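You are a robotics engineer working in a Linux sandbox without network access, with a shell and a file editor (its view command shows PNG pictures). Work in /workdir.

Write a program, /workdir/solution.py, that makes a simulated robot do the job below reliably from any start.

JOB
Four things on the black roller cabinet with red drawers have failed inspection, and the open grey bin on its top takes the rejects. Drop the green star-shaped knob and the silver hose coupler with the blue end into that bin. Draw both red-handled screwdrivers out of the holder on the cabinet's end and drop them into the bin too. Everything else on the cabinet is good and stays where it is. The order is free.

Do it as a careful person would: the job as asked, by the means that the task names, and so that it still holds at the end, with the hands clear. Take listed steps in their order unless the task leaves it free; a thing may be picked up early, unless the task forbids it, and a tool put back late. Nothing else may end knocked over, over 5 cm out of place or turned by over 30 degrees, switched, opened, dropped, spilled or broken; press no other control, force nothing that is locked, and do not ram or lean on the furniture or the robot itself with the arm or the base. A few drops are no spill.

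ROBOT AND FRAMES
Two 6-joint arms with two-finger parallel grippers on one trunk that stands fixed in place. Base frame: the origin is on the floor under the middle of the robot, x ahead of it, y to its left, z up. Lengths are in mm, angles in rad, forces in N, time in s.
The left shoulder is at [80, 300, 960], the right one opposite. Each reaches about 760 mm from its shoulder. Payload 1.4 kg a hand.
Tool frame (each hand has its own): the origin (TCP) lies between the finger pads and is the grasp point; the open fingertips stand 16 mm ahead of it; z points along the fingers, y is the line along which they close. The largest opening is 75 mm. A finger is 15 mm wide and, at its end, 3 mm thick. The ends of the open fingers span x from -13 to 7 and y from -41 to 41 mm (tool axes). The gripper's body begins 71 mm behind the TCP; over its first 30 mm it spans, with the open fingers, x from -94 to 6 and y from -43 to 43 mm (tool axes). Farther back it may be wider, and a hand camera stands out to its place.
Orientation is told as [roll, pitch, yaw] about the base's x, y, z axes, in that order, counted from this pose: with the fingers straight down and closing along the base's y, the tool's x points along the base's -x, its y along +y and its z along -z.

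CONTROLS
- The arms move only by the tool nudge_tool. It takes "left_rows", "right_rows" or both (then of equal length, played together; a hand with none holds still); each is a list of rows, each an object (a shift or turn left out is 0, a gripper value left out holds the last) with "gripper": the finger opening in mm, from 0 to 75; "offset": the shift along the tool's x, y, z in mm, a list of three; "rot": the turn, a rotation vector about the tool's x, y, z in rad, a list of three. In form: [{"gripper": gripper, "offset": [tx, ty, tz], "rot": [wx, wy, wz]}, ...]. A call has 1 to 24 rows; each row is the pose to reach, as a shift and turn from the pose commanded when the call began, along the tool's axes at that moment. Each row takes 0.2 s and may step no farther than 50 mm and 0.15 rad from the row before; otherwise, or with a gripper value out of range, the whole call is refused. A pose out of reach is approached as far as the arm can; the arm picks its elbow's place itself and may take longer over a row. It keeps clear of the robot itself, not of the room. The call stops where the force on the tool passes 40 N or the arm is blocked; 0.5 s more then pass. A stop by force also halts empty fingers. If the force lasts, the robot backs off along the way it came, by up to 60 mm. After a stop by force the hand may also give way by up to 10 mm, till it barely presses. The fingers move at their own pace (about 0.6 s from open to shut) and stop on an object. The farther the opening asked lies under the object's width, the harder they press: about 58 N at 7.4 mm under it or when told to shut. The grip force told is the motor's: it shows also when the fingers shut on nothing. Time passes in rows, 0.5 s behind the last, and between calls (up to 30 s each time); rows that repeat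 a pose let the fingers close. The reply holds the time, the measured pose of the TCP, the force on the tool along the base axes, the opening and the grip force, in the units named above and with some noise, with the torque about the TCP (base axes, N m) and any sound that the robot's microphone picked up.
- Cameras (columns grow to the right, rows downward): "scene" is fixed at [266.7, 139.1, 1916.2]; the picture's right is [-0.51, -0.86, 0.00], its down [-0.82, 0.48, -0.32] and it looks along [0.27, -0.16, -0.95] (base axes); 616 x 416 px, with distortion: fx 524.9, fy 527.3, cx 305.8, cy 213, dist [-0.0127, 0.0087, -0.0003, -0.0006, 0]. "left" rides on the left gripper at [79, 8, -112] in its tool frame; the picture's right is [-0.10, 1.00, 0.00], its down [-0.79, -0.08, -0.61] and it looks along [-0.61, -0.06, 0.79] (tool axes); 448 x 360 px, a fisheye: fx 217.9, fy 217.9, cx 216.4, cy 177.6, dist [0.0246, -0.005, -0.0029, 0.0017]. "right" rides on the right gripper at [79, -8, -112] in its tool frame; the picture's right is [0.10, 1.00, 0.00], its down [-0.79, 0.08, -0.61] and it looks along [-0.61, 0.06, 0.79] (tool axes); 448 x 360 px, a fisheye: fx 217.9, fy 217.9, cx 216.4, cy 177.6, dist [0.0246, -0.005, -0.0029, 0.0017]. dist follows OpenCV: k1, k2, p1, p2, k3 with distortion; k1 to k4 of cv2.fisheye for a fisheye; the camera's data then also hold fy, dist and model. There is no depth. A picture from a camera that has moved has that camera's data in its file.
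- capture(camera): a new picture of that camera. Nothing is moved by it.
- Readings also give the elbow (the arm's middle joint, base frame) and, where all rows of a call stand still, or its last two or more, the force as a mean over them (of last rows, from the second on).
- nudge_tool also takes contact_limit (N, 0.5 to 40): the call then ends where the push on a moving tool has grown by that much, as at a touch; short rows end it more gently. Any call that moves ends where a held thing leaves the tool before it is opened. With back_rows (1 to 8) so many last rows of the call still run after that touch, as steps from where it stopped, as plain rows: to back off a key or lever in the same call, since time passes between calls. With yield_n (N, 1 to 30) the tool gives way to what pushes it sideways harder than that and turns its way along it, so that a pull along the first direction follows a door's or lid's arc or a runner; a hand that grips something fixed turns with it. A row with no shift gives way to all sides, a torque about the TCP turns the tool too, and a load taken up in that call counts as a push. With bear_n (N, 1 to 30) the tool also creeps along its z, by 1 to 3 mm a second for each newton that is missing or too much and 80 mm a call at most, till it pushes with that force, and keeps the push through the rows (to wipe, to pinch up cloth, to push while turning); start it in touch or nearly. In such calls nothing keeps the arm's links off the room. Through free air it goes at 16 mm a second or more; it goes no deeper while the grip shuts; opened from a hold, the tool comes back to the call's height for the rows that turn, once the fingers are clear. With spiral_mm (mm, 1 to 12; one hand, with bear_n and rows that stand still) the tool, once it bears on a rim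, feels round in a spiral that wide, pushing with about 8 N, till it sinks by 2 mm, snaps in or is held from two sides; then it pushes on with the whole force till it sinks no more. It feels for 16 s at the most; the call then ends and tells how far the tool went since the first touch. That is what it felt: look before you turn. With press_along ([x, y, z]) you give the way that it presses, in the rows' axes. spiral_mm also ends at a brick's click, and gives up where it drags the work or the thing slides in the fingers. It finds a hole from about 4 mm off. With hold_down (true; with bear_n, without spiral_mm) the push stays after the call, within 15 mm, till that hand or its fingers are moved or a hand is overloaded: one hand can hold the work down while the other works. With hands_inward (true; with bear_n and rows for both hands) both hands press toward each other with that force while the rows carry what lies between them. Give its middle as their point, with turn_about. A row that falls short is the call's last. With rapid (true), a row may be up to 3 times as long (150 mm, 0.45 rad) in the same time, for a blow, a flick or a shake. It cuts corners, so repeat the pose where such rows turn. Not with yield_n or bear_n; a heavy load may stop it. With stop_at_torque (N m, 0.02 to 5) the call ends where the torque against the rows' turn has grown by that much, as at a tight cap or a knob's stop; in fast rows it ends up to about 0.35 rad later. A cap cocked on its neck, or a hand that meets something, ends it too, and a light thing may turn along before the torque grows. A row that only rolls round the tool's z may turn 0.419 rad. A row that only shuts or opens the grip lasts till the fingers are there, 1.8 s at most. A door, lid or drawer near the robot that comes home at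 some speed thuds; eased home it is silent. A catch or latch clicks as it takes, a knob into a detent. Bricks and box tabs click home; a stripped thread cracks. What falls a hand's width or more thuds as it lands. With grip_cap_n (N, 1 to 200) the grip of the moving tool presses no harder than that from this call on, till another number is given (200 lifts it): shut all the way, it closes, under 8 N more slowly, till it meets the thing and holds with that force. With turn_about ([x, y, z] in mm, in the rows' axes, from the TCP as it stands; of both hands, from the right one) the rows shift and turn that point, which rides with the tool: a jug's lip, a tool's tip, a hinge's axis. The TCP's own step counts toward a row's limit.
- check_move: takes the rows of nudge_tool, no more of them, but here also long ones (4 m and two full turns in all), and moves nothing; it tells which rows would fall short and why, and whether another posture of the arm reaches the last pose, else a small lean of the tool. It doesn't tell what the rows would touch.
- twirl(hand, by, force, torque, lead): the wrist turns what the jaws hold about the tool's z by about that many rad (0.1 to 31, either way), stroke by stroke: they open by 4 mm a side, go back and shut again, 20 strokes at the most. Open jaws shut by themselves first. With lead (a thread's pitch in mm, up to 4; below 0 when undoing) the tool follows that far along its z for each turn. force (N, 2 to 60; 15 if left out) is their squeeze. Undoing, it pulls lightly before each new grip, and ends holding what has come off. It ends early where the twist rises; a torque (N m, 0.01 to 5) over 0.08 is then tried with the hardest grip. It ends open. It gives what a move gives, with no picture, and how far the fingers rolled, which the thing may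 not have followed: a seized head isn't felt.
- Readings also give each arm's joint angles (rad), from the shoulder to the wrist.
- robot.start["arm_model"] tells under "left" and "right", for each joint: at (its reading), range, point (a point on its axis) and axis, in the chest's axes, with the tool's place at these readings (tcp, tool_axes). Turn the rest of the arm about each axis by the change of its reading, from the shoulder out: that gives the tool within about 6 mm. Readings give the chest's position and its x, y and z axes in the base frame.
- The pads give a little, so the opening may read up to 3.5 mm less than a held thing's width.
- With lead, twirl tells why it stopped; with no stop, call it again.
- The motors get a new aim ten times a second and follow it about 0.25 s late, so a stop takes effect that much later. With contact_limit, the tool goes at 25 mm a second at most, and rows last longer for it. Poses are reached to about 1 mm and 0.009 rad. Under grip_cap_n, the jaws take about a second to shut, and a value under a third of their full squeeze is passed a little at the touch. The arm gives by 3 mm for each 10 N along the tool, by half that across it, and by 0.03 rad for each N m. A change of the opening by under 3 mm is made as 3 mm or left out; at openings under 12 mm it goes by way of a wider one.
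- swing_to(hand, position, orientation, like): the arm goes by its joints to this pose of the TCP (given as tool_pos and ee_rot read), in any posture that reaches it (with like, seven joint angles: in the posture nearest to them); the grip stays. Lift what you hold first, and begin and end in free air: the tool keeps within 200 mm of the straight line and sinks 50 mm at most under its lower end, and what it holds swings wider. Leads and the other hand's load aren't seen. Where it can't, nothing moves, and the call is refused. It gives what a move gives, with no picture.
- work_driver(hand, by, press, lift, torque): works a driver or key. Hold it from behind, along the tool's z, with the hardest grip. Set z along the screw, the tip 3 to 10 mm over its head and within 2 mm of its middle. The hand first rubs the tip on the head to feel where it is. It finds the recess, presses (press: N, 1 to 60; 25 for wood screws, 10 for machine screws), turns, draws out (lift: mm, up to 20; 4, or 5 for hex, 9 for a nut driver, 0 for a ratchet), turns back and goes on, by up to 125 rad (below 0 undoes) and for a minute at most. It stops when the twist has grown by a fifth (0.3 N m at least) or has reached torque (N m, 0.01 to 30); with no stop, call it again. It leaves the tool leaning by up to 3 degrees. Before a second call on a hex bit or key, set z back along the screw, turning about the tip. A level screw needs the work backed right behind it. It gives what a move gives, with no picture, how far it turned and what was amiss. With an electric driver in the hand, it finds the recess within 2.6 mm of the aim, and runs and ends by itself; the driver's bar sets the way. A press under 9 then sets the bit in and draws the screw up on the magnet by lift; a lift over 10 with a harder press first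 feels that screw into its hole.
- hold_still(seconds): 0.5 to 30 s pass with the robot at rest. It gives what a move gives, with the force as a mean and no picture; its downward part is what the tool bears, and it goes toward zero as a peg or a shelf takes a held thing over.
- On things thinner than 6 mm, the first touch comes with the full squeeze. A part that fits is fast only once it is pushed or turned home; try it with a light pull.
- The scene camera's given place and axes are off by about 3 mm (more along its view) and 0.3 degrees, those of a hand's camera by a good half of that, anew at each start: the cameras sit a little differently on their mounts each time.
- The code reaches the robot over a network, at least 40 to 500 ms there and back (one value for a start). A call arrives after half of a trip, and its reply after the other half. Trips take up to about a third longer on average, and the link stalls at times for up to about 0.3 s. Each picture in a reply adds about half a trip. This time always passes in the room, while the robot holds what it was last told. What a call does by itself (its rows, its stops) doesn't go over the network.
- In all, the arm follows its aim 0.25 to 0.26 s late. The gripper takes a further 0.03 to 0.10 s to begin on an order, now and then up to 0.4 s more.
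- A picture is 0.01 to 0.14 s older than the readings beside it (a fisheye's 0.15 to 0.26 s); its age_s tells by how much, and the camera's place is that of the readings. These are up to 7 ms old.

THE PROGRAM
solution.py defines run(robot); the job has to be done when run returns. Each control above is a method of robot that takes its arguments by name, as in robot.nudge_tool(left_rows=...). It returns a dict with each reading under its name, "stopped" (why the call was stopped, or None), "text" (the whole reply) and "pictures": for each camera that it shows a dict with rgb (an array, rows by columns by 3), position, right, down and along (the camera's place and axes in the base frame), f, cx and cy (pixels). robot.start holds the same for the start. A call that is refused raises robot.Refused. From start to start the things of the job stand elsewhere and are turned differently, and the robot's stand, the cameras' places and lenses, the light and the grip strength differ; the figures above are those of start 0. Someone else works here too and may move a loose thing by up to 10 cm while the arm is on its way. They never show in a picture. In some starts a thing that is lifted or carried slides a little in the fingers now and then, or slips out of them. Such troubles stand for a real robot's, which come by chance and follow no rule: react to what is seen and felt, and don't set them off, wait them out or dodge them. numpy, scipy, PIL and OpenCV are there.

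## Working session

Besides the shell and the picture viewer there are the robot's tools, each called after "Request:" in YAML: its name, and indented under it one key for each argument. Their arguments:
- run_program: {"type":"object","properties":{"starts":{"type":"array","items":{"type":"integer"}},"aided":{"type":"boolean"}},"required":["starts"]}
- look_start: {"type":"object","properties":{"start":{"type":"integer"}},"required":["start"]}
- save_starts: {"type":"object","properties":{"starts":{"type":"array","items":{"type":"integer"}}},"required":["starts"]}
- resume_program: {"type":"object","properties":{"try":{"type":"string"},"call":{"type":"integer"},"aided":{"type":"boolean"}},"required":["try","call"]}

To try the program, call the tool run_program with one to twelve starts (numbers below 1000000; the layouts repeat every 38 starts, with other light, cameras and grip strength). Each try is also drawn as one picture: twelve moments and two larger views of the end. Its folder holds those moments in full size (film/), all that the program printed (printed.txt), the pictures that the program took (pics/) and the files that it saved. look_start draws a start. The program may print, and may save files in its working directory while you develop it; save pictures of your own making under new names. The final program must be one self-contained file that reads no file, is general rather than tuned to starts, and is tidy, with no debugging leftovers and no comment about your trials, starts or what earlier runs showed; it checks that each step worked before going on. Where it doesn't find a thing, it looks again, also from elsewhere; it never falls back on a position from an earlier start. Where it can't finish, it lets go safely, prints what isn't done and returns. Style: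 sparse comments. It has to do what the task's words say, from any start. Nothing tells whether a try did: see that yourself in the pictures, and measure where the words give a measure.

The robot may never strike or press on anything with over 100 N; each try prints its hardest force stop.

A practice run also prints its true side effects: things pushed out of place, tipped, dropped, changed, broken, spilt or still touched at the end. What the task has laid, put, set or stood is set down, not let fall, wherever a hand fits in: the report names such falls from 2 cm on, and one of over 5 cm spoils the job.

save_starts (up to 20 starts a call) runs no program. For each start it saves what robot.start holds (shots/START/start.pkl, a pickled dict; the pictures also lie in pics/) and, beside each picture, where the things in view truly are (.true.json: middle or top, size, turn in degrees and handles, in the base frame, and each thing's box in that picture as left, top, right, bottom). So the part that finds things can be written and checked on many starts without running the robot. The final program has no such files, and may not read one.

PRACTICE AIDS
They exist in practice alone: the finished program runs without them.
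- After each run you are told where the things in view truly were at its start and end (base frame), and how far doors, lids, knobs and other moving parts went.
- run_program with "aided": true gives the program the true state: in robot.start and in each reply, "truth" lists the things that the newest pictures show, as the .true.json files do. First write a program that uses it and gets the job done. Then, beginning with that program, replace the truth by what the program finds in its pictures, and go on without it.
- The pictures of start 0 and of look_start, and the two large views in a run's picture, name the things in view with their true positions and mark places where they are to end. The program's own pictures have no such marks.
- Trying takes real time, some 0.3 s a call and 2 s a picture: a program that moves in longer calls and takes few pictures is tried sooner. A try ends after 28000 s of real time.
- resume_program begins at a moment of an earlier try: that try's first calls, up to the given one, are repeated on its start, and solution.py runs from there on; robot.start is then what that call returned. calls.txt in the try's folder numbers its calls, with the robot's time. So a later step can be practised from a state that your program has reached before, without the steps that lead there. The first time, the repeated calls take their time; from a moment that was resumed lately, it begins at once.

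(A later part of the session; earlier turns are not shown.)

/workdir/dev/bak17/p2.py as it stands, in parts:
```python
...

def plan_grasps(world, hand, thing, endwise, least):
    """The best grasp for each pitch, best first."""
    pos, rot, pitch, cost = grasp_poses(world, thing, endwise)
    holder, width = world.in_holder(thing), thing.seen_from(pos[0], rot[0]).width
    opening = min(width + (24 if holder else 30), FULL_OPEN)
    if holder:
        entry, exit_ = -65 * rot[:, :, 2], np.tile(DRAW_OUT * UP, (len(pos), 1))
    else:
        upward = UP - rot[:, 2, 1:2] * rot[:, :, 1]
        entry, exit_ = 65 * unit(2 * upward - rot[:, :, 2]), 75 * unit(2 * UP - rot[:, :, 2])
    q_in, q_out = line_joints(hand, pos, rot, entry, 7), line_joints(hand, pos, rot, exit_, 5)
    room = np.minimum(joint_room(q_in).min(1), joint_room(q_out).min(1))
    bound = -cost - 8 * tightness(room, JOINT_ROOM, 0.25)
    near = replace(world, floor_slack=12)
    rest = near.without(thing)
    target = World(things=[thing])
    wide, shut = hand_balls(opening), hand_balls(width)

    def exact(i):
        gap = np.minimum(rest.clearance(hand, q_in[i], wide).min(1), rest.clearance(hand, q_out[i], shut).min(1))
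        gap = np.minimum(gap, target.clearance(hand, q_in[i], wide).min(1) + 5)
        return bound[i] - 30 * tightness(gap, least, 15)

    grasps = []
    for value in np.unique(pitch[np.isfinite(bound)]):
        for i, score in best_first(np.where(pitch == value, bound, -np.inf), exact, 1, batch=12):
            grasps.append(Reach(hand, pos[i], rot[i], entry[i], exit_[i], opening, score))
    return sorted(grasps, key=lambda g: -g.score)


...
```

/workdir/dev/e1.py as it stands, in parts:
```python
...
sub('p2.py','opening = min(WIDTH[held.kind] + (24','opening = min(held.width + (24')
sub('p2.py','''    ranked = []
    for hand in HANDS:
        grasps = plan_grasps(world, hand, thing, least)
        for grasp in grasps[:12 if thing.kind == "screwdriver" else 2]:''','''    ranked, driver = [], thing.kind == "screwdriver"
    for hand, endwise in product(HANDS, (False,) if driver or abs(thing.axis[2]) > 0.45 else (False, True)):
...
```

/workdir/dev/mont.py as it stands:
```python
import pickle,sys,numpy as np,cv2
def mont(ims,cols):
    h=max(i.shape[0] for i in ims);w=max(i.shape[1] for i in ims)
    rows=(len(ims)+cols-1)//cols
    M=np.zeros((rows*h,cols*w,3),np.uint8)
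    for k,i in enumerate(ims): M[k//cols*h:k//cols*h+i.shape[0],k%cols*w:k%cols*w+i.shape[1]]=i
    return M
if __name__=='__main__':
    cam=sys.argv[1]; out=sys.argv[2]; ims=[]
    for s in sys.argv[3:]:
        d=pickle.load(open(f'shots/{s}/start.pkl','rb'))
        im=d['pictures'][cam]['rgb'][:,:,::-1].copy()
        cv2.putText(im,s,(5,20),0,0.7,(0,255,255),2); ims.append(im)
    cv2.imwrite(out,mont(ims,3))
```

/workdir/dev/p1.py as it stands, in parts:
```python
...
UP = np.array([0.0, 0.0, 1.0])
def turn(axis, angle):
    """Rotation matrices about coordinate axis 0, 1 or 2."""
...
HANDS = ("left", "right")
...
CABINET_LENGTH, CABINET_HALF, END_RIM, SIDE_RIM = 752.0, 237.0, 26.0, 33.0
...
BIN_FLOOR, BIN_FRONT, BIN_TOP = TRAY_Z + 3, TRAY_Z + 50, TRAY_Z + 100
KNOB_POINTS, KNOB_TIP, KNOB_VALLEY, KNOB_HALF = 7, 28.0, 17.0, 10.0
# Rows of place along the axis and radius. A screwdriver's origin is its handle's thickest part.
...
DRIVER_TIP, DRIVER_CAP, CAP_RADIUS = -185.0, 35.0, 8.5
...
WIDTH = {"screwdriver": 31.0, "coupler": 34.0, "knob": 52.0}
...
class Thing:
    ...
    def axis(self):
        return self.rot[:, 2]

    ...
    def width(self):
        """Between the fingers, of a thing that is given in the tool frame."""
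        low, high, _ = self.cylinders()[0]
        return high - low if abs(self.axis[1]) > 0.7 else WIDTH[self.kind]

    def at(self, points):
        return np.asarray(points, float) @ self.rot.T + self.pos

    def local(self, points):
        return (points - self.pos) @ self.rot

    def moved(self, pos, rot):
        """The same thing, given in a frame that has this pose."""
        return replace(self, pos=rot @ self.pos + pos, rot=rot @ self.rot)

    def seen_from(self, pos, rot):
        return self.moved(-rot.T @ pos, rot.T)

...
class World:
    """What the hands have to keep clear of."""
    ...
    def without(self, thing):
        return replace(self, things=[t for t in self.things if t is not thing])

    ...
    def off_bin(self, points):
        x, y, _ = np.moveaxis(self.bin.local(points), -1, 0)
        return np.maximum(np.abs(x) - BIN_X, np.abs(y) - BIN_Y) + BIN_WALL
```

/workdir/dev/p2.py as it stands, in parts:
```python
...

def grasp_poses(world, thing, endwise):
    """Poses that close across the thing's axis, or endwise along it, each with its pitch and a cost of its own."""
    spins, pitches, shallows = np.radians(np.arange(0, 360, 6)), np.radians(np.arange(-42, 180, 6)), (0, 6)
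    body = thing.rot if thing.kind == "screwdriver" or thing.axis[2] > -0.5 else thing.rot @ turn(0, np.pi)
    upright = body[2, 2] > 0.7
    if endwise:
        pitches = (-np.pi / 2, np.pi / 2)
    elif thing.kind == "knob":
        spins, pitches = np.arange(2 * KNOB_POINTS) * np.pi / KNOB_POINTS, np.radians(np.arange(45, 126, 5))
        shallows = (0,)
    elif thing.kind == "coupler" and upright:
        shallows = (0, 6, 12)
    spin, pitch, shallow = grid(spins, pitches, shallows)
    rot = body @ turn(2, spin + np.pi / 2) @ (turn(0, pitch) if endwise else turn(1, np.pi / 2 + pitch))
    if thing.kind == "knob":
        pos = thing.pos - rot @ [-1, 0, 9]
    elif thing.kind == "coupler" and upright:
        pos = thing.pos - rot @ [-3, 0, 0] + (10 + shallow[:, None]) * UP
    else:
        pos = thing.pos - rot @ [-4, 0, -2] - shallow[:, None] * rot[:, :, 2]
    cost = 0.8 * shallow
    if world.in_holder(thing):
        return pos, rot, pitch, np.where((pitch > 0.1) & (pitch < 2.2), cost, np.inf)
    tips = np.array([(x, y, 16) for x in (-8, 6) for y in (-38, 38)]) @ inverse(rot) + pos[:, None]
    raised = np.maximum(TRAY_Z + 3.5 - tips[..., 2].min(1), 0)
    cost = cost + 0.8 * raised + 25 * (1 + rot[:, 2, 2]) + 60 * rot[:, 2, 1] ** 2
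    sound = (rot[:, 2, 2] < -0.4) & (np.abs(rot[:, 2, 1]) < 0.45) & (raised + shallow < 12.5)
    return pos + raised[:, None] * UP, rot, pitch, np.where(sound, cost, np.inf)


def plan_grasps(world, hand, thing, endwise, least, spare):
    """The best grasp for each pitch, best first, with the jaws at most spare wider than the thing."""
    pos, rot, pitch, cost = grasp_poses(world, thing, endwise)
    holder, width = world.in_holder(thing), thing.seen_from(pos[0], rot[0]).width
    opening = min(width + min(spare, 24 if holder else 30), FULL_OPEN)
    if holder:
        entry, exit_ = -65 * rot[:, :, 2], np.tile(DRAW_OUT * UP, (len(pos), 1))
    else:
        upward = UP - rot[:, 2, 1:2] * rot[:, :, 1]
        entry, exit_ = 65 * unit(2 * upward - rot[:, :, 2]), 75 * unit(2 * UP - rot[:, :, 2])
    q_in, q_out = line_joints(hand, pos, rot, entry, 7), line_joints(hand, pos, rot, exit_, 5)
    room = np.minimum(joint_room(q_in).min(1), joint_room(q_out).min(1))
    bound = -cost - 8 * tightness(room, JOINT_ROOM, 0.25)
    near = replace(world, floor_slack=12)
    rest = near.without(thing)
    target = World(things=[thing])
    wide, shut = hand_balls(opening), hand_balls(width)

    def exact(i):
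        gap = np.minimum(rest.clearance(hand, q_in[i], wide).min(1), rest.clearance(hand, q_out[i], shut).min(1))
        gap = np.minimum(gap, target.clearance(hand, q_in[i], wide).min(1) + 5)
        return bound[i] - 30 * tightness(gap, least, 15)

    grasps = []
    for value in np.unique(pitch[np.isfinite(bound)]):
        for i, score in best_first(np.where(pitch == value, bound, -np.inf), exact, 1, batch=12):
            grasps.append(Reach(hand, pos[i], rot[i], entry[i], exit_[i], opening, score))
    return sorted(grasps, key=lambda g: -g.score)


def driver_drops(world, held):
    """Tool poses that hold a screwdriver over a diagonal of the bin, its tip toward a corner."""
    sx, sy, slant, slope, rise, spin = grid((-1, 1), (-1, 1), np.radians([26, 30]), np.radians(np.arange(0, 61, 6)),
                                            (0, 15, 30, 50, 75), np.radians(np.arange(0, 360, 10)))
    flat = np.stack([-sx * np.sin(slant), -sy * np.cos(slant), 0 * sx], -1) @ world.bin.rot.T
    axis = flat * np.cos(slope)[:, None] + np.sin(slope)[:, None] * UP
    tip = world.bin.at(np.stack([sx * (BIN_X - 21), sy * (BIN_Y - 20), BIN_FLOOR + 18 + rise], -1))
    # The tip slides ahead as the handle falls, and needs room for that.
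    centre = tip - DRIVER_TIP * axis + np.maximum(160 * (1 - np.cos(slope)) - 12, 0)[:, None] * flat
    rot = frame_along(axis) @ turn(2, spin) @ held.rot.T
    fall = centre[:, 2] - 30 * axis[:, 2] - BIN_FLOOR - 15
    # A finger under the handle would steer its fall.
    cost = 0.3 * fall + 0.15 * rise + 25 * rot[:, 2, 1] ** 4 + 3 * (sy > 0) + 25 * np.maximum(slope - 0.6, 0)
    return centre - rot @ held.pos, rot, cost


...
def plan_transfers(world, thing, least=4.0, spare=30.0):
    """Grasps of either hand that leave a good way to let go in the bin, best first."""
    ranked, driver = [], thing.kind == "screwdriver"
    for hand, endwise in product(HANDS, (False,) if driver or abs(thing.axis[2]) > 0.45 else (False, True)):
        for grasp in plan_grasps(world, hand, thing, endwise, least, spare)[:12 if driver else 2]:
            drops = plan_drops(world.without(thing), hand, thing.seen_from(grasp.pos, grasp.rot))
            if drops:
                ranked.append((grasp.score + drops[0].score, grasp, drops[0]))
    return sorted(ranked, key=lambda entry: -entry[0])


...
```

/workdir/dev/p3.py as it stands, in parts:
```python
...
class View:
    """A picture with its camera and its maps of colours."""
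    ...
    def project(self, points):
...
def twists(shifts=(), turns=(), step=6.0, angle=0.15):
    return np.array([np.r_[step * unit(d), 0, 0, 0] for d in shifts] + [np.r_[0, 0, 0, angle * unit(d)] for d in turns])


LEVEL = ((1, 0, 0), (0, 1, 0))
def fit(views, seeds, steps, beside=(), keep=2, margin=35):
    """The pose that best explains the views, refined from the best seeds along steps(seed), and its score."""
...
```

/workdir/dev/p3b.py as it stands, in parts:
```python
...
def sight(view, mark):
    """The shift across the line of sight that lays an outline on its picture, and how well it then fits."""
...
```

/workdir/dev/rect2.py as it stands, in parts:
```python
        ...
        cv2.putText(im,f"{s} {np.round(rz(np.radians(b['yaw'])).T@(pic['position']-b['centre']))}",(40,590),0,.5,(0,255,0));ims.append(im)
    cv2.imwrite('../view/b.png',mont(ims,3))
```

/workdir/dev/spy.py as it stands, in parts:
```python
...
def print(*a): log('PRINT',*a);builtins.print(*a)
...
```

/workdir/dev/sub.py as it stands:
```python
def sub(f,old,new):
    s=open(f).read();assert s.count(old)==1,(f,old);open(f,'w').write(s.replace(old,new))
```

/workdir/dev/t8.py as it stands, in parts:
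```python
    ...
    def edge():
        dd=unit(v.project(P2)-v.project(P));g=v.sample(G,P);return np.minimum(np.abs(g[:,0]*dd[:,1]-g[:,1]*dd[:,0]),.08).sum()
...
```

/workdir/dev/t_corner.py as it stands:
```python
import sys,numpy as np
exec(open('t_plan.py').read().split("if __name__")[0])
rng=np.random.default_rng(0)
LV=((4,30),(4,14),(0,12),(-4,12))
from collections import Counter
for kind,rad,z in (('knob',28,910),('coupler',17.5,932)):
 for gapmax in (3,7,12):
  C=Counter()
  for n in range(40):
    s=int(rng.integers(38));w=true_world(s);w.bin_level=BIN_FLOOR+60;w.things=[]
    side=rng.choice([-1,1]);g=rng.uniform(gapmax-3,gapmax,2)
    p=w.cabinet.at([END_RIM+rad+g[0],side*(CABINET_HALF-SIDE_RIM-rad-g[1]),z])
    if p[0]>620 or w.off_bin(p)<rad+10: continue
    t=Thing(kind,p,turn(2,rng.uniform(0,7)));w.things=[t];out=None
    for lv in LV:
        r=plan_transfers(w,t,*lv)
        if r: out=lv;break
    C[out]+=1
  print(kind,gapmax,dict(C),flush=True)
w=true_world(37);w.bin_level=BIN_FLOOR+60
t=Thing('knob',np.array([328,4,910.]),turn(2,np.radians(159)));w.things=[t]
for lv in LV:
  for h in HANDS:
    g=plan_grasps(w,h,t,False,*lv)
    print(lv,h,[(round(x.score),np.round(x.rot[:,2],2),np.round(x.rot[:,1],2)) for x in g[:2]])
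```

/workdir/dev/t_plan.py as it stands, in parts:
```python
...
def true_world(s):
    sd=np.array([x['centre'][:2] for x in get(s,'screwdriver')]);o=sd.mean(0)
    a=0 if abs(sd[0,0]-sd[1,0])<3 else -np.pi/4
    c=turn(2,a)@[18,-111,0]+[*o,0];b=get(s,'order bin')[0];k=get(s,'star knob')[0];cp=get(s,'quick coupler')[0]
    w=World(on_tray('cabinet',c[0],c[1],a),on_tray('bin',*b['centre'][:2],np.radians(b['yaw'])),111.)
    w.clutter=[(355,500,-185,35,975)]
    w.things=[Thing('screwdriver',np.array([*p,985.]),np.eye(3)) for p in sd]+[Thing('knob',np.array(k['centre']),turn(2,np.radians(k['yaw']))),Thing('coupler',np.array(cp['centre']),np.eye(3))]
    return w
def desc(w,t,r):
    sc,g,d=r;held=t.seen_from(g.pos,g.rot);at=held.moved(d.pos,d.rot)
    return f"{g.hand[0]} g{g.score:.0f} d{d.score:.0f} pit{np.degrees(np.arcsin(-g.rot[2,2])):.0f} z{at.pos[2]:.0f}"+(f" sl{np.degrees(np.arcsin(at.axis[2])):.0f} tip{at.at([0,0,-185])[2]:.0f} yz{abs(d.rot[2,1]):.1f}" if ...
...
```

```bash
cd /workdir/dev && cat t_tip.py; cat spy.py; python3 t_plan.py 2>&1 | cut -c1-170
```

```text
import pickle,glob,re,sys,numpy as np
exec(open('p1.py').read())
np.set_printoptions(precision=0,suppress=True,linewidth=200)
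rows=[]
for d in sorted(sum((glob.glob(f'../runs/{p}_*') for p in sys.argv[1:]),[])):
    try: L=pickle.load(open(d+'/log.pkl','rb'))
    except Exception: continue
    T=open(d+'/trace.txt').read().split('\n');S={n:st for n,c,p,st in L if c=='scene'};prev=[]
    for i,l in enumerate(T):
        if not l.startswith('RELEASE True sc'): continue
        pos=np.array(re.search(r'sc\[(.*?)\]',l).group(1).split(),float);ax=unit(np.array(re.search(r'ax\[(.*?)\]',l).group(1).split(),float))
        n=next((int(re.search(r'#(\d+)',m).group(1)) for m in T[i:] if 'shot scene' in m),None)
        if n is None: continue
        tr=S[n]['truth'];tr=tr['things'] if isinstance(tr,dict) else tr
        b=[x for x in tr if x['name']=='order bin'][0];B=on_tray('bin',*b['centre'][:2],np.radians(b['yaw']))
        sd=[x for x in tr if x['name']=='screwdriver' and np.abs(B.local(np.array(x['centre']))[:2]).max()<115]
        if not sd: continue
        x=max(sd,key=lambda x:min([np.linalg.norm(np.array(x['centre'])-p) for p in prev]+[999]));first=not prev;prev=[np.array(x['centre']) for x in sd]
        rows.append((d[8:],first,np.degrees(np.arcsin(ax[2])),B.local(pos-185*ax),B.local(np.array(x['centre'])),x))
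if __name__=='__main__':
    print({k:v for k,v in rows[0][-1].items()});print(len(rows),'drops;',sum(r[1] for r in rows),'first; tip to front',sum(r[3][1]<0 for r in rows))
    for r in rows:
        if r[4][2]>924: print(r[0],'1st' if r[1] else '2nd',f'slope {r[2]:.0f} tip',r[3],'end',r[4],r[5]['foot_top_z'])
    for lo,hi in ((0,27),(27,39),(39,70)):
        for front in (True,False):
            R=[r for r in rows if lo<=r[2]<hi and (r[3][1]<0)==front];print(lo,hi,'front' if front else 'back',len(R),'raised',sum(r[4][2]>924 for r in R))


import pickle,builtins,time
OUT=open('trace.txt','w')
def log(*a): builtins.print(*a,file=OUT,flush=True)
def print(*a): log('PRINT',*a);builtins.print(*a)
np.set_printoptions(precision=1,suppress=True,linewidth=250)
NAME={'star knob':'knob','quick coupler':'coupler','screwdriver':'screwdriver','order bin':'bin'}
class Spy:
    def __init__(s,robot): s.r=robot;s.start={k:v for k,v in robot.start.items() if k!='truth'};s.Refused=robot.Refused;s.log=[];s.n=0;s.state=dict(robot.start)
    def __getattr__(s,name):
        def f(**kw):
            r=getattr(s.r,name)(**kw);s.n+=1;s.state.update(r)
            if name=='capture':
                s.log.append((s.n,kw['camera'],r['pictures'][kw['camera']],{k:v for k,v in s.state.items() if k not in('pictures','arm_model')}))
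                tr=r.get('truth') or [];tr=tr['things'] if isinstance(tr,dict) else tr
                log(f'  #{s.n} shot',kw['camera'],*([f"{NAME[x['name']][:2]}{np.array(x['centre']).astype(int)}t{x['tilt']}" for x in tr if x['name'] in NAME] if kw['camera']=='scene' else []))
            elif name=='nudge_tool':
                h='left' if 'left_rows' in kw else 'right';extra=[l for l in r['text'].split('\n') if not l.startswith(('left_','right_','left joints','right joints','chest','clock','stops so far'))]
                log(f"  #{s.n} {r['clock']} {h[0]} n{len(kw[h+'_rows'])} {r[h+'_tool_pos']} F{r[h+'_wrist_force']} op{r[h+'_opening']} g{r[h+'_finger_force']}",'STOP '+r['stopped'] if r['stopped'] else '',*extra)
            return {k:v for k,v in r.items() if k!='truth'}
        return f
def desc(t): return f'{t.kind[:2]}{t.pos}'+('' if t.axis[2]>.99 else f'ax{t.axis}')
def wrap(cls,name,after):
    f=getattr(cls,name)
    def g(self,*a,**k):
        r=f(self,*a,**k);after(self,r,*a,**k);return r
    setattr(cls,name,g)
wrap(Job,'survey',lambda j,r:log('SURVEY',r,j.binned.values(),*[desc(t) for t in j.world.things+[j.world.bin] if t]))
wrap(Job,'inspect',lambda j,r,t:log('INSPECT',desc(t),'->',desc(j.world.things[-1])))
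wrap(Job,'choose',lambda j,r:log('CHOOSE',r and (desc(r[0]),r[1].hand,r[1].pos,r[1].rot[:,2],round(float(r[1].score)))))
wrap(Job,'travel',lambda j,r,*a,**k:r or log('TRAVEL FAILED'))
wrap(Job,'close_in',lambda j,r,reach,pos:log('CLOSE_IN',r,pos,j.rig.pose(reach.hand)[0]-pos,round(float(reach.score))))
wrap(Job,'release',lambda j,r,held,d:log('RELEASE',r,desc(held.moved(d.pos,d.rot))))
def _looked(rig,v,hand,marks=()):
    E=rig.calibration[hand].errors;log('LOOK',*[f'{m.kind[:2]}{np.linalg.norm(s):.0f}({q:.2f})' for m in marks for s,q in [sight(v,m)]],'n',len(rig.calibration[hand].sightings),np.degrees(E[:6]),E[6:9])
wrap(Rig,'look',_looked)
def true_things(rig):
    tr=rig.robot.state.get('truth') or [];tr=tr['things'] if isinstance(tr,dict) else tr
    return [x for x in tr if x['name'] in NAME]
def compare(tag,rig,hand,held):
    t=held.moved(*rig.pose(hand));c=t.at([0,0,-75*(t.kind=='screwdriver')]);T=[x for x in true_things(rig) if NAME[x['name']]==t.kind]
    if T:
        x=min(T,key=lambda x:np.linalg.norm(x['centre']-c));log(tag,t.kind[:2],'d',x['centre']-c,'own',(x['centre']-c)@t.rot,'z',x['foot_top_z'],'pred tip',t.at([0,0,-185])[2].round(),'tilt',x['tilt'],'pred',np.degrees(np.arccos(t.axis[2])).round())
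_release=Job.release;_deliver=Job.deliver;_grip=Rig.grip;CUR=[None]
def release(j,held,d):
    if EXTRA: j.rig.capture(d.hand);j.rig.capture('scene');compare('OVER',j.rig,d.hand,held)
    CUR[0]=held;r=_release(j,held,d);CUR[0]=None;return r
def deliver(j,held,g):
    if EXTRA: j.rig.capture(g.hand);j.rig.capture('scene');compare('LIFTED',j.rig,g.hand,held)
    return _deliver(j,held,g)
def grip(rig,hand,opening):
    if EXTRA and CUR[0]: rig.capture('scene');compare('DOWN',rig,hand,CUR[0])
    return _grip(rig,hand,opening)
Job.release=release;Job.deliver=deliver;Rig.grip=grip
_line=Rig.line
def line(rig,hand,pos,rot,step,**o):
    p0=rig.reading(hand)[0];lag0=p0-rig.aim[hand][0];r=_line(rig,hand,pos,rot,step,**o)
    goal=rig.calibration[hand].nominal(pos,rot)[0];LAGS.append((step,r,goal-p0,lag0,rig.reading(hand)[0]-goal,rig.joints(hand)));return r
Rig.line=line;LAGS=[]
_run=run
def run(robot):
    spy=Spy(robot)
    try: _run(spy)
    except Exception:
        import traceback;log('PRINT CRASH',traceback.format_exc());builtins.print('CRASH, see trace')
    finally: pickle.dump(spy.log,open('log.pkl','wb'));pickle.dump(LAGS,open('lags.pkl','wb'))
0 S l g-14 d-42 pit24 z1045 sl42 tip921 yz0.7 | S l g-0 d-42 pit30 z1058 sl48 tip921 yz0.4 | C l g-3 d-14 pit60 z988 | K l g-21 d-9 pit60 z992 1s
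1 S l g-8 d-36 pit36 z1030 sl36 tip921 yz0.6 | S l g-1 d-32 pit54 z1030 sl36 tip921 yz0.4 | C r g-3 d-7 pit66 z977 | K l g-10 d-5 pit70 z991 2s
2 S r g-14 d-40 pit6 z1030 sl36 tip921 yz0.7 | S l g-0 d-35 pit48 z1045 sl42 tip921 yz0.1 | C r g-5 d-12 pit54 z989 | K l g-11 d-8 pit60 z992 2s
3 S l g-8 d-37 pit36 z1028 sl30 tip936 yz0.7 | S l g-0 d-35 pit48 z1045 sl42 tip921 yz0.0 | C l g-3 d-13 pit60 z988 | K l g-8 d-8 pit55 z991 2s
4 S l g-8 d-22 pit18 z978 sl18 tip921 yz0.6 | S r g-0 d-26 pit48 z996 sl24 tip921 yz0.5 | C r g-1 d-8 pit72 z976 | K r g-2 d-6 pit80 z994 2s
5 S l g-8 d-33 pit30 z996 sl24 tip921 yz0.8 | S l g-0 d-33 pit24 z996 sl24 tip921 yz0.8 | C r g-1 d-10 pit72 z976 | K l g-8 d-10 pit75 z996 1s
6 S l g-8 d-38 pit30 z1028 sl30 tip936 yz0.7 | S l g-0 d-34 pit48 z1030 sl36 tip921 yz0.5 | K l g-5 d-9 pit70 z962 | C r g-9 d-16 pit66 z1000 2s
7 S l g-12 d-37 pit30 z996 sl24 tip921 yz0.9 | S l g-0 d-31 pit6 z996 sl24 tip921 yz0.7 | C r g-1 d-6 pit78 z975 | K l g-6 d-5 pit60 z988 2s
8 S l g-11 d-42 pit30 z1058 sl48 tip921 yz0.3 | S l g-0 d-37 pit42 z1045 sl42 tip921 yz0.3 | K l g-7 d-19 pit55 z987 | C r g-26 d-17 pit54 z990 2s
9 S l g-18 d-44 pit24 z1058 sl48 tip921 yz0.5 | S l g-2 d-38 pit42 z1045 sl42 tip921 yz0.4 | C r g-19 d-3 pit42 z978 | K l g-19 d-11 pit60 z1004 2s
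10 S r g-18 d-27 pit18 z978 sl18 tip921 yz0.7 | S r g-0 d-30 pit6 z996 sl24 tip921 yz0.7 | C r g-1 d-8 pit72 z976 | K l g-5 d-5 pit65 z989 2s
11 S l g-12 d-36 pit30 z1030 sl36 tip921 yz0.6 | S l g-0 d-34 pit6 z1014 sl30 tip921 yz0.7 | C r g-1 d-5 pit72 z976 | K l g-19 d-5 pit70 z991 2s
12 S l g-11 d-41 pit30 z1045 sl42 tip921 yz0.7 | S l g-0 d-40 pit42 z1045 sl42 tip921 yz0.5 | C r g-2 d-11 pit66 z975 | NONE 1s
13 S l g-19 d-29 pit24 z978 sl18 tip921 yz0.7 | S l g-0 d-28 pit48 z996 sl24 tip921 yz0.7 | C r g-1 d-13 pit78 z975 | K l g-3 d-8 pit75 z992 2s
14 S r g-6 d-35 pit42 z1045 sl42 tip921 yz0.3 | S l g-0 d-35 pit24 z1030 sl36 tip921 yz0.7 | K r g-2 d-16 pit80 z990 | C l g-33 d-6 pit24 z978 3s
15 S l g-11 d-41 pit30 z1014 sl30 tip921 yz0.9 | S l g-0 d-37 pit18 z996 sl24 tip921 yz0.9 | C r g-2 d-11 pit66 z974 | K l g-14 d-11 pit60 z1004 1s
16 S r g-14 d-27 pit18 z996 sl24 tip921 yz0.7 | S r g-0 d-30 pit12 z996 sl24 tip921 yz0.7 | C r g-4 d-7 pit60 z977 | K l g-11 d-20 pit65 z1019 1s
17 S l g-11 d-37 pit30 z1028 sl30 tip936 yz0.7 | S l g-0 d-37 pit42 z1045 sl42 tip921 yz0.3 | C l g-2 d-12 pit66 z977 | K l g-11 d-6 pit60 z992 1s
18 S l g-8 d-34 pit30 z1014 sl30 tip921 yz0.7 | S l g-0 d-30 pit36 z993 sl18 tip936 yz0.7 | C r g-2 d-11 pit66 z987 | K l g-4 d-8 pit70 z995 1s
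19 S r g-14 d-42 pit18 z1045 sl42 tip921 yz0.7 | S l g-0 d-36 pit42 z1045 sl42 tip921 yz0.2 | C r g-1 d-16 pit72 z999 | K l g-11 d-8 pit65 z994 2s
20 S l g-8 d-42 pit30 z1058 sl48 tip921 yz0.4 | S l g-0 d-40 pit42 z1045 sl42 tip921 yz0.2 | C r g-1 d-15 pit72 z1001 | K r g-5 d-11 pit65 z1006 2s
21 S r g-14 d-26 pit12 z978 sl18 tip921 yz0.7 | S r g-0 d-29 pit12 z996 sl24 tip921 yz0.7 | K l g-7 d-18 pit60 z977 | C r g-23 d-5 pit36 z978 2s
22 S r g-7 d-33 pit30 z996 sl24 tip921 yz0.8 | S r g-0 d-29 pit12 z996 sl24 tip921 yz0.7 | C r g-2 d-7 pit66 z977 | K l g-21 d-5 pit55 z986 2s
23 S l g-8 d-28 pit36 z996 sl24 tip921 yz0.7 | S l g-0 d-26 pit48 z996 sl24 tip921 yz0.6 | C r g-3 d-12 pit60 z988 | K l g-8 d-8 pit60 z988 1s
24 S l g-8 d-33 pit36 z1030 sl36 tip921 yz0.6 | S l g-0 d-32 pit42 z1030 sl36 tip921 yz0.6 | C r g-3 d-5 pit66 z977 | K l g-9 d-5 pit55 z986 2s
25 S l g-10 d-36 pit42 z1030 sl36 tip921 yz0.6 | S l g-0 d-34 pit6 z1014 sl30 tip921 yz0.7 | C l g-1 d-5 pit72 z976 | K l g-4 d-5 pit85 z995 2s
26 S r g-18 d-26 pit18 z978 sl18 tip921 yz0.7 | S r g-0 d-30 pit6 z996 sl24 tip921 yz0.7 | C r g-1 d-9 pit72 z976 | K l g-5 d-5 pit65 z989 2s
27 S l g-8 d-42 pit30 z1045 sl42 tip921 yz0.7 | S l g-0 d-40 pit42 z1045 sl42 tip921 yz0.5 | C r g-5 d-6 pit54 z978 | K l g-26 d-6 pit70 z995 2s
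28 S l g-10 d-33 pit18 z996 sl24 tip921 yz0.8 | S l g-0 d-32 pit54 z1030 sl36 tip921 yz0.4 | K r g-12 d-14 pit55 z972 | C r g-14 d-13 pit66 z968 3s
29 S l g-11 d-42 pit30 z1045 sl42 tip921 yz0.7 | S l g-0 d-40 pit42 z1045 sl42 tip921 yz0.5 | C l g-3 d-12 pit60 z988 | K l g-6 d-6 pit60 z992 1s
30 S l g-14 d-35 pit18 z996 sl24 tip921 yz0.8 | S l g-0 d-34 pit18 z996 sl24 tip921 yz0.8 | C r g-1 d-8 pit72 z976 | K l g-20 d-8 pit60 z988 2s
31 S l g-8 d-33 pit30 z996 sl24 tip921 yz0.8 | S l g-0 d-33 pit12 z996 sl24 tip921 yz0.8 | C r g-1 d-10 pit72 z976 | K l g-12 d-10 pit70 z995 1s
32 S l g-11 d-31 pit30 z993 sl18 tip936 yz0.7 | S l g-0 d-30 pit30 z996 sl24 tip921 yz0.7 | C r g-4 d-12 pit60 z977 | K l g-13 d-8 pit65 z989 1s
33 S l g-8 d-35 pit30 z1030 sl36 tip921 yz0.6 | S l g-0 d-36 pit48 z1030 sl36 tip921 yz0.5 | C l g-2 d-5 pit72 z976 | K l g-7 d-5 pit60 z988 2s
34 S r g-18 d-31 pit18 z996 sl24 tip921 yz0.8 | S l g-0 d-32 pit54 z1030 sl36 tip921 yz0.3 | K l g-2 d-11 pit80 z965 | C r g-7 d-9 pit66 z977 2s
35 S l g-19 d-27 pit24 z978 sl18 tip921 yz0.7 | S l g-0 d-28 pit54 z996 sl24 tip921 yz0.6 | C r g-1 d-14 pit72 z986 | K r g-6 d-6 pit65 z1001 2s
36 S r g-15 d-38 pit18 z1028 sl30 tip936 yz0.7 | S l g-0 d-35 pit48 z1045 sl42 tip921 yz0.2 | C r g-3 d-5 pit66 z977 | K r g-16 d-5 pit60 z988 2s
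37 S l g-8 d-33 pit36 z1030 sl36 tip921 yz0.6 | S l g-0 d-34 pit36 z1030 sl36 tip921 yz0.6 | C l g-4 d-5 pit60 z977 | K l g-12 d-5 pit75 z992 2s
```

```bash
cd /workdir/dev && python3 t_tip.py 008 009 010 011 012 013 014 015 2>&1 | cut -c1-260; cat inbin.py; cat ends.py; cat summ.py
```

```text
{'name': 'screwdriver', 'centre': [657.0, -55.0, 916.0], 'size': [220.0, 31.0, 31.0], 'yaw': -106.0, 'tilt': 90, 'foot_top_z': [895.0, 938.0]}
111 drops; 57 first; tip to front 55
008_start21 2nd slope 23 tip [ 43. 100. 923.] end [ -9.  14. 941.] [906.0, 975.0]
009_start1 2nd slope 23 tip [-58.  98. 923.] end [ -3.  18. 932.] [892.0, 972.0]
009_start19 2nd slope 44 tip [ 46. -97. 917.] end [-42.  -7. 934.] [899.0, 970.0]
009_start3 2nd slope 38 tip [ 47. -89. 915.] end [-54. -23. 936.] [892.0, 979.0]
010_start20 2nd slope 44 tip [-60. -87. 917.] end [ 32. -21. 935.] [899.0, 972.0]
010_start7 2nd slope 24 tip [-54.  95. 921.] end [  1.  17. 943.] [912.0, 974.0]
012_start25 2nd slope 23 tip [-51.  95. 923.] end [ -3.  18. 932.] [892.0, 973.0]
012_start26 2nd slope 24 tip [-65.  97. 921.] end [  0.  17. 940.] [907.0, 973.0]
013_start28 2nd slope 11 tip [  47. -102.  973.] end [ 10.  13. 935.] [898.0, 973.0]
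014_start10 2nd slope 24 tip [-58.  99. 921.] end [  2.  15. 941.] [902.0, 981.0]
015_start12 1st slope 45 tip [ 51. -99. 928.] end [-29.  -7. 934.] [892.0, 975.0]
015_start37 2nd slope 37 tip [ 55. -92. 919.] end [  2. -21. 940.] [910.0, 971.0]
0 27 front 2 raised 1
0 27 back 53 raised 6
27 39 front 35 raised 2
27 39 back 3 raised 0
39 70 front 18 raised 3
39 70 back 0 raised 0
import sys,numpy as np
for l in sys.stdin:
    s,*v=l.split();v=np.array(v,float);c=v[:2];a=np.radians(v[2]);P=v[3:].reshape(-1,3)
    L=(P[:,:2]-c)@np.array([[np.cos(a),-np.sin(a)],[np.sin(a),np.cos(a)]])
    print(s,'max|x| %.0f/72 max|y| %.0f/112 max z %.0f/1000'%(*np.abs(L).max(0),P[:,2].max()))
import sys,glob,cv2,numpy as np
from mont import mont
ims=[]
for d in sorted(glob.glob(f'../runs/{sys.argv[1]}_*')):
    f=sorted(glob.glob(d+'/pics/*_scene.png'))[-1];im=cv2.resize(cv2.imread(f),(493,333),interpolation=cv2.INTER_AREA)
    cv2.putText(im,d.split('_')[-1],(5,20),0,.6,(0,255,255),2);ims.append(im)
cv2.imwrite('../view/a.png',mont(ims,4))
import sys,glob,re,numpy as np
for d in sorted(glob.glob(f'/workdir/runs/{sys.argv[1]}*')):
    L=open(d+'/trace.txt').read().split('\n');print('==',d[14:],len([l for l in L if l.startswith('  #')]),'calls; maxF',max(np.linalg.norm(eval(m)) for m in re.findall(r'F(\[.*?\])','\n'.join(L))).round())
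    for l in L:
        show=any(k in l for k in ('PRINT','STOP','FAILED','INSPECT','False','reach')) and 'In the bin' not in l
        if l.startswith(('OVER','LIFTED','DOWN')):
            v=np.array(re.search(r'd \[(.*?)\]',l).group(1).split(),float);show=np.linalg.norm(v)>float(sys.argv[2] if len(sys.argv)>2 else 14)
        if show: print('   ',re.sub(r' +',' ',l)[:190])
```

```bash
cd /workdir/dev && python3 - <<'E'
from sub import sub
sub('p2.py','''    # The tip slides ahead as the handle falls, and needs room for that.
    centre = tip - DRIVER_TIP * axis + np.maximum(160 * (1 - np.cos(slope)) - 12, 0)[:, None] * flat
''','''    centre = tip - DRIVER_TIP * axis
''')
E
cat > t_back.py <<'E'
import sys,numpy as np
src=open('t_plan.py').read().split("if __name__")[0]
exec(src)
_dd=driver_drops
def d2(w,t,r):
    sc,g,d=r;held=t.seen_from(g.pos,g.rot);at=held.moved(d.pos,d.rot)
    return desc(w,t,r)+(' BACK' if w.bin.local(at.at([0,0,-185]))[1]>0 else ' front')
for s in range(int(sys.argv[1]),38,2):
  line=[]
  for pen in (0,500):
    def driver_drops(world,held):
        pos,rot,cost=_dd(world,held)
        tip=pos+rot@held.at([0,0,-185]);return pos,rot,np.where(world.bin.local(tip)[:,1]<0,cost+pen,cost)
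    w=true_world(s);out=[]
    for k in range(2):
        R=[(r[0],t) for t in w.things if t.kind=='screwdriver' for r in [plan_transfers(w,t)] if r]
        if not R: out.append('NONE');continue
        r,t=max(R,key=lambda x:x[0][0]);out.append(d2(w,t,r));w=w.without(t);w.bin_level=BIN_FLOOR+31
    if pen==0 and not any('front' in o for o in out): break
    line.append(' | '.join(out))
  if line: print(s,'yaw',round(np.degrees(np.arctan2(w.bin.rot[1,0],w.bin.rot[0,0]))),w.bin.pos[:2],'\n    '+'\n    '.join(line),flush=True)
E
python3 t_back.py 0 > b0.txt & cd /workdir/dev; python3 t_back.py 1 > b1.txt; wait; cat b0.txt b1.txt
```

```text
0 yaw -43 [641. -50.] 
    l g-14 d-44 pit24 z1058 sl48 tip921 yz0.5 front | l g-0 d-42 pit30 z1058 sl48 tip921 yz0.4 front
    l g-14 d-47 pit24 z1058 sl48 tip921 yz0.5 BACK | l g-0 d-46 pit30 z1058 sl48 tip921 yz0.4 BACK
2 yaw 50 [612. -28.] 
    r g-14 d-36 pit6 z1030 sl36 tip921 yz0.7 front | r g-0 d-36 pit6 z1030 sl36 tip921 yz0.7 front
    r g-15 d-45 pit18 z1045 sl42 tip921 yz0.7 BACK | r g-0 d-46 pit6 z1045 sl36 tip936 yz0.7 BACK
6 yaw 152 [618.  58.] 
    l g-8 d-36 pit36 z1030 sl36 tip921 yz0.7 front | l g-0 d-36 pit48 z1045 sl42 tip921 yz0.3 front
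    l g-12 d-39 pit42 z1045 sl42 tip921 yz0.4 BACK | l g-1 d-35 pit54 z1030 sl36 tip921 yz0.3 BACK
8 yaw 134 [637. -52.] 
    l g-11 d-42 pit30 z1058 sl48 tip921 yz0.4 front | l g-0 d-37 pit42 z1045 sl42 tip921 yz0.4 front
    l g-11 d-45 pit30 z1058 sl48 tip921 yz0.4 BACK | l g-0 d-46 pit30 z1058 sl48 tip921 yz0.5 BACK
12 yaw -28 [629.  21.] 
    l g-11 d-42 pit30 z1058 sl48 tip921 yz0.4 front | l g-0 d-38 pit42 z1045 sl42 tip921 yz0.5 front
    l g-11 d-45 pit30 z1058 sl48 tip921 yz0.4 BACK | l g-0 d-40 pit42 z1045 sl42 tip921 yz0.4 BACK
14 yaw 96 [559.   6.] 
    l g-7 d-35 pit24 z1030 sl36 tip921 yz0.7 front | l g-0 d-34 pit12 z1014 sl30 tip921 yz0.7 front
    l g-8 d-49 pit18 z1058 sl48 tip921 yz0.6 BACK | l g-0 d-50 pit18 z1058 sl48 tip921 yz0.6 BACK
20 yaw 139 [643. -60.] 
    l g-8 d-42 pit30 z1058 sl48 tip921 yz0.4 front | l g-1 d-36 pit48 z1045 sl42 tip921 yz0.3 front
    l g-8 d-46 pit30 z1058 sl48 tip921 yz0.4 BACK | l g-0 d-46 pit42 z1045 sl42 tip921 yz0.6 BACK
24 yaw 135 [552.  42.] 
    l g-8 d-33 pit36 z1030 sl36 tip921 yz0.6 front | l g-1 d-31 pit54 z1030 sl36 tip921 yz0.6 front
    l g-8 d-41 pit36 z1030 sl36 tip921 yz0.7 BACK | l g-0 d-40 pit48 z1045 sl42 tip921 yz0.5 BACK
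36 yaw 131 [584. -47.] 
    r g-14 d-36 pit6 z1030 sl36 tip921 yz0.7 front | l g-0 d-36 pit48 z1045 sl42 tip921 yz0.3 front
    l g-14 d-46 pit30 z1058 sl48 tip921 yz0.5 BACK | l g-0 d-42 pit42 z1045 sl42 tip921 yz0.6 BACK
1 yaw -45 [551.  -5.] 
    l g-8 d-36 pit36 z1030 sl36 tip921 yz0.7 front | l g-1 d-33 pit54 z1030 sl36 tip921 yz0.5 BACK
    l g-8 d-40 pit36 z1028 sl30 tip936 yz0.7 BACK | l g-1 d-33 pit54 z1030 sl36 tip921 yz0.5 BACK
3 yaw 131 [607.  25.] 
    l g-8 d-36 pit36 z1030 sl36 tip921 yz0.7 front | l g-0 d-35 pit6 z1030 sl36 tip921 yz0.7 front
    l g-9 d-45 pit30 z1058 sl48 tip921 yz0.4 BACK | l g-0 d-45 pit6 z1045 sl36 tip936 yz0.7 BACK
7 yaw -56 [544. -11.] 
    l g-12 d-36 pit30 z1030 sl36 tip921 yz0.7 front | l g-0 d-31 pit6 z996 sl24 tip921 yz0.7 BACK
    l g-12 d-37 pit30 z996 sl24 tip921 yz0.9 BACK | l g-0 d-31 pit6 z996 sl24 tip921 yz0.7 BACK
9 yaw 110 [612. -97.] 
    r g-17 d-44 pit6 z1045 sl42 tip921 yz0.7 front | l g-2 d-38 pit42 z1045 sl42 tip921 yz0.5 front
    l g-18 d-51 pit18 z1058 sl48 tip921 yz0.6 BACK | l g-0 d-51 pit18 z1058 sl48 tip921 yz0.6 BACK
11 yaw -48 [511. -47.] 
    l g-12 d-35 pit30 z1030 sl36 tip921 yz0.7 front | l g-0 d-35 pit30 z1030 sl36 tip921 yz0.7 front
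    r g-18 d-31 pit18 z996 sl24 tip921 yz0.8 BACK | r g-0 d-36 pit6 z1014 sl30 tip921 yz0.8 BACK
13 yaw -140 [595. -13.] 
    r g-9 d-38 pit30 z1030 sl36 tip921 yz0.7 front | l g-0 d-28 pit48 z996 sl24 tip921 yz0.7 BACK
    l g-19 d-29 pit24 z978 sl18 tip921 yz0.7 BACK | l g-0 d-28 pit48 z996 sl24 tip921 yz0.7 BACK
17 yaw 130 [572. -29.] 
    l g-11 d-37 pit30 z1030 sl36 tip921 yz0.7 front | l g-0 d-36 pit6 z1030 sl36 tip921 yz0.7 front
    l g-11 d-46 pit30 z1045 sl42 tip921 yz0.7 BACK | l g-0 d-44 pit42 z1045 sl42 tip921 yz0.4 BACK
19 yaw 48 [649. -58.] 
    r g-13 d-39 pit6 z1030 sl36 tip921 yz0.7 front | l g-0 d-37 pit42 z1045 sl42 tip921 yz0.4 front
    r g-13 d-47 pit6 z1045 sl36 tip936 yz0.7 BACK | r g-0 d-49 pit12 z1045 sl36 tip936 yz0.8 BACK
25 yaw -44 [550.   6.] 
    l g-10 d-36 pit36 z1030 sl36 tip921 yz0.7 front | l g-0 d-34 pit6 z996 sl24 tip921 yz0.7 BACK
    l g-10 d-37 pit42 z1030 sl36 tip921 yz0.6 BACK | l g-0 d-34 pit6 z996 sl24 tip921 yz0.7 BACK
27 yaw 135 [588. -63.] 
    r g-13 d-36 pit6 z1030 sl36 tip921 yz0.7 front | l g-0 d-39 pit42 z1045 sl42 tip921 yz0.6 front
    l g-8 d-45 pit30 z1058 sl48 tip921 yz0.4 BACK | l g-0 d-41 pit42 z1045 sl42 tip921 yz0.5 BACK
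29 yaw 159 [605. -54.] 
    l g-11 d-42 pit30 z1058 sl48 tip921 yz0.4 front | l g-0 d-38 pit42 z1045 sl42 tip921 yz0.5 front
    l g-11 d-46 pit30 z1058 sl48 tip921 yz0.4 BACK | l g-0 d-40 pit42 z1045 sl42 tip921 yz0.5 BACK
33 yaw 145 [578.  30.] 
    l g-8 d-36 pit36 z1030 sl36 tip921 yz0.7 front | l g-0 d-35 pit42 z1030 sl36 tip921 yz0.7 front
    l g-8 d-42 pit36 z1030 sl36 tip921 yz0.7 BACK | l g-1 d-35 pit54 z1030 sl36 tip921 yz0.5 BACK
37 yaw 146 [565.  28.] 
    l g-8 d-34 pit36 z1030 sl36 tip921 yz0.6 front | l g-0 d-34 pit48 z1030 sl36 tip921 yz0.7 front
    l g-8 d-40 pit36 z1030 sl36 tip921 yz0.7 BACK | l g-1 d-34 pit54 z1030 sl36 tip921 yz0.5 BACK
```

```bash
cd /workdir/dev && python3 - <<'E'
from sub import sub
sub('p2.py','''    # A finger under the handle would steer its fall.
    cost = 0.3 * fall + 0.15 * rise + 25 * rot[:, 2, 1] ** 4 + 3 * (sy > 0) + 25 * np.maximum(slope - 0.6, 0)
''','''    # A finger under the handle would steer its fall, and a tip at the low front could bounce onto its edge.
    cost = 0.3 * fall + 0.15 * rise + 25 * rot[:, 2, 1] ** 4 + 15 * (sy < 0) + 25 * np.maximum(slope - 0.6, 0)
''')
sub('p2.py','''np.radians(np.arange(45, 126, 5))
        shallows = (0,)
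''','''np.radians(np.arange(45, 126, 5))
        shallows = (0, 6) if cramped else (0,)
''')
sub('p2.py','def grasp_poses(world, thing, endwise):','def grasp_poses(world, thing, endwise, cramped):')
sub('p2.py','grasp_poses(world, thing, endwise)\n','grasp_poses(world, thing, endwise, spare<20)\n')
E
time python3 t_corner.py
```

```text
knob 3 {None: 36}
knob 7 {(-4, 12): 29, None: 8}
knob 12 {(0, 12): 20, (-4, 12): 13}
coupler 3 {(4, 30): 37}
coupler 7 {(4, 30): 32}
coupler 12 {(4, 30): 38}
(4, 30) left []
(4, 30) right []
(4, 14) left []
(4, 14) right []
(0, 12) left []
(0, 12) right []
(-4, 12) left [(-30, array([ 0.03, -0.34, -0.94]), array([1.  , 0.08, 0.  ])), (-30, array([ 0.03, -0.42, -0.91]), array([1.  , 0.08, 0.  ]))]
(-4, 12) right [(-31, array([-0.03,  0.34, -0.94]), array([-1.  , -0.08,  0.  ])), (-32, array([-0.02,  0.26, -0.97]), array([-1.  , -0.08,  0.  ]))]
real	1m13.390s
user	1m29.491s
sys	0m2.072s
```

```bash
cd /workdir/dev && python3 - <<'E'
from sub import sub
sub('p2.py','pos = thing.pos - rot @ [-1, 0, 9]','pos = thing.pos - rot @ [-1, 0, 9] - shallow[:, None] * rot[:, :, 2]')
E
sed -i "s/(('knob',28,910),('coupler',17.5,932))/(('knob',28,910),)/" t_corner.py; time python3 t_corner.py
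```

```text
knob 3 {None: 36}
knob 7 {(-4, 12): 37}
knob 12 {(0, 12): 26, (-4, 12): 7}
(4, 30) left []
(4, 30) right []
(4, 14) left []
(4, 14) right []
(0, 12) left []
(0, 12) right []
(-4, 12) left [(-29, array([ 0.03, -0.34, -0.94]), array([1.  , 0.08, 0.  ])), (-30, array([ 0.03, -0.42, -0.91]), array([1.  , 0.08, 0.  ]))]
(-4, 12) right [(-31, array([-0.03,  0.34, -0.94]), array([-1.  , -0.08,  0.  ])), (-32, array([-0.02,  0.26, -0.97]), array([-1.  , -0.08,  0.  ]))]
real	0m23.835s
user	0m30.167s
sys	0m0.763s
```

```bash
cd /workdir/dev && cp bak17/p2.py p2.py && python3 - <<'E'
from sub import sub
sub('p2.py','''    # The tip slides ahead as the handle falls, and needs room for that.
    centre = tip - DRIVER_TIP * axis + np.maximum(160 * (1 - np.cos(slope)) - 12, 0)[:, None] * flat
''','''    centre = tip - DRIVER_TIP * axis
''')
sub('p2.py','''    # A finger under the handle would steer its fall.
    cost = 0.3 * fall + 0.15 * rise + 25 * rot[:, 2, 1] ** 4 + 3 * (sy > 0) + 25 * np.maximum(slope - 0.6, 0)
''','''    # A finger under the handle would steer its fall, and a tip at the low front could bounce onto its edge.
    cost = 0.3 * fall + 0.15 * rise + 25 * rot[:, 2, 1] ** 4 + 15 * (sy < 0) + 25 * np.maximum(slope - 0.6, 0)
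''')
sub('p2.py','''def grasp_poses(world, thing, endwise):
    """Poses that close across the thing's axis, or endwise along it, each with its pitch and a cost of its own."""
''','''def grasp_styles(thing):
    """Across the axis, endwise along it or, for a hemmed-in knob, on the outer flanks of two of its points."""
    if thing.kind != "screwdriver" and abs(thing.axis[2]) <= 0.45:
        return "across", "endwise"
    return ("across", "points") if thing.kind == "knob" else ("across",)


def grasp_poses(world, thing, style):
    """Tool poses that grasp a thing in one style, each with its pitch and a cost of its own."""
''')
sub('p2.py','''    if endwise:
        pitches = (-np.pi / 2, np.pi / 2)
''','''    if style == "endwise":
        pitches = (-np.pi / 2, np.pi / 2)
    elif style == "points":
        spins = (2 * np.arange(KNOB_POINTS) + 1) * np.pi / KNOB_POINTS - np.pi / 2
        pitches, shallows = np.radians(np.arange(70, 111, 5)), (0,)
''')
sub('p2.py','''(turn(0, pitch) if endwise else turn(1, np.pi / 2 + pitch))
    if thing.kind == "knob":
''','''(turn(0, pitch) if style == "endwise" else turn(1, np.pi / 2 + pitch))
    if style == "points":
        pos = thing.pos + (body @ turn(2, spin))[:, :, 1] * (KNOB_VALLEY + 3) - rot @ [0, 0, 9]
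    elif thing.kind == "knob":
''')
sub('p2.py','''    cost = 0.8 * shallow
''','''    cost = 0.8 * shallow + 28 * (style == "points")
''')
sub('p2.py','def plan_grasps(world, hand, thing, endwise, least):','def plan_grasps(world, hand, thing, style, least):')
sub('p2.py','grasp_poses(world, thing, endwise)\n','grasp_poses(world, thing, style)\n')
sub('p2.py','(24 if holder else 30)','(24 if holder or style == "points" else 30)')
sub('p2.py','target = World(things=[thing])','target = World(things=[] if style == "points" else [thing])')
sub('p2.py','''    ranked, driver = [], thing.kind == "screwdriver"
    for hand, endwise in product(HANDS, (False,) if driver or abs(thing.axis[2]) > 0.45 else (False, True)):
        for grasp in plan_grasps(world, hand, thing, endwise, least)[:12 if driver else 2]:
''','''    ranked = []
    for hand, style in product(HANDS, grasp_styles(thing)):
        for grasp in plan_grasps(world, hand, thing, style, least)[:12 if thing.kind == "screwdriver" else 2]:
''')
sub('p1.py','''        return high - low if abs(self.axis[1]) > 0.7 else WIDTH[self.kind]
''','''        if abs(self.axis[1]) > 0.7:
            return high - low
        return KNOB_TWO_POINTS if self.kind == "knob" and self.pos[0] > 12 else WIDTH[self.kind]
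''')
sub('p1.py','KNOB_POINTS, KNOB_TIP, KNOB_VALLEY, KNOB_HALF = 7, 28.0, 17.0, 10.0','KNOB_POINTS, KNOB_TIP, KNOB_VALLEY, KNOB_HALF, KNOB_TWO_POINTS = 7, 28.0, 17.0, 10.0, 26.0')
E
cat > t_corner.py <<'E'
import sys,numpy as np
exec(open('t_plan.py').read().split("if __name__")[0])
rng=np.random.default_rng(0)
from collections import Counter
for kind,rad,z in (('knob',28,910),):
 for gapmax in (3,7,12,25):
  C=Counter()
  for n in range(40):
    s=int(rng.integers(38));w=true_world(s);w.bin_level=BIN_FLOOR+60;w.things=[]
    side=rng.choice([-1,1]);g=rng.uniform(gapmax-3,gapmax,2)
    p=w.cabinet.at([END_RIM+rad+g[0],side*(CABINET_HALF-SIDE_RIM-rad-g[1]),z])
    if p[0]>620 or w.off_bin(p)<rad+10: continue
    t=Thing(kind,p,turn(2,rng.uniform(0,7)));w.things=[t];out=None
    for lv in (4,0,-4):
        r=plan_transfers(w,t,lv)
        if r: out=lv,t.seen_from(r[0][1].pos,r[0][1].rot).width;break
    C[out]+=1
  print(kind,gapmax,dict(C),flush=True)
w=true_world(37);w.bin_level=BIN_FLOOR+60
t=Thing('knob',np.array([328,4,910.]),turn(2,np.radians(159)));w.things=[t]
for sc,g,d in plan_transfers(w,t): print(round(sc),g.hand,round(g.score),g.opening,np.round(g.rot[:,2],2),t.seen_from(g.pos,g.rot).pos.round(1),t.local(g.pos).round(1))
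E
time python3 t_corner.py
```

```text
knob 3 {(4, 26.0): 8, None: 12, (0, 26.0): 14, (-4, 26.0): 2}
knob 7 {None: 16, (4, 26.0): 9, (-4, 26.0): 7, (0, 26.0): 5}
knob 12 {(4, 26.0): 14, (0, 26.0): 7, (-4, 52.0): 10, None: 2}
knob 25 {(4, 52.0): 27, (0, 52.0): 3}
real	0m14.908s
user	0m23.532s
sys	0m0.359s
```

```bash
cd /workdir/dev && cat > v_star.py <<'E'
import cv2,numpy as np,json,sys
exec(open('p1.py').read()+open('p2.py').read()+open('p3.py').read()+open('p3b.py').read())
from mont import mont
d='/workdir/runs/017_start1177/pics/'
ims=[]
for n,P in (('100_left',[383,65,910]),('112_left',[328,4,910]),('114_left',[328,4,910])):
    j=json.load(open(d+n+'.json'));j['rgb']=cv2.imread(d+n+'.png')[:,:,::-1]
    v=View(j);seeds=[Thing('knob',np.array(P,float),turn(2,a)) for a in np.arange(9)*.1]
    s=max(seeds,key=lambda t:sight(v,t)[1]);s=replace(s,pos=s.pos+sight(v,s)[0])
    t,_=fit([v],[s],lambda _:twists(LEVEL,[UP]))
    a=np.arange(14)*np.pi/7;r=np.where(np.arange(14)%2,KNOB_VALLEY,KNOB_TIP)
    c=v.project(t.pos).astype(int);Z=7;R=42
    im=cv2.resize(np.ascontiguousarray(j['rgb'][c[1]-R:c[1]+R,c[0]-R:c[0]+R,::-1]),None,fx=Z,fy=Z,interpolation=cv2.INTER_CUBIC)
    uv=(v.project(t.at(np.c_[r*np.cos(a),r*np.sin(a),10+0*a]))-(c-R)+.5)*Z
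    cv2.polylines(im,[uv.astype(np.int32)],True,(0,0,255),1);ims.append(im)
cv2.imwrite('../view/b.png',mont(ims,3))
E
python3 v_star.py
```

```text
(no output)
```

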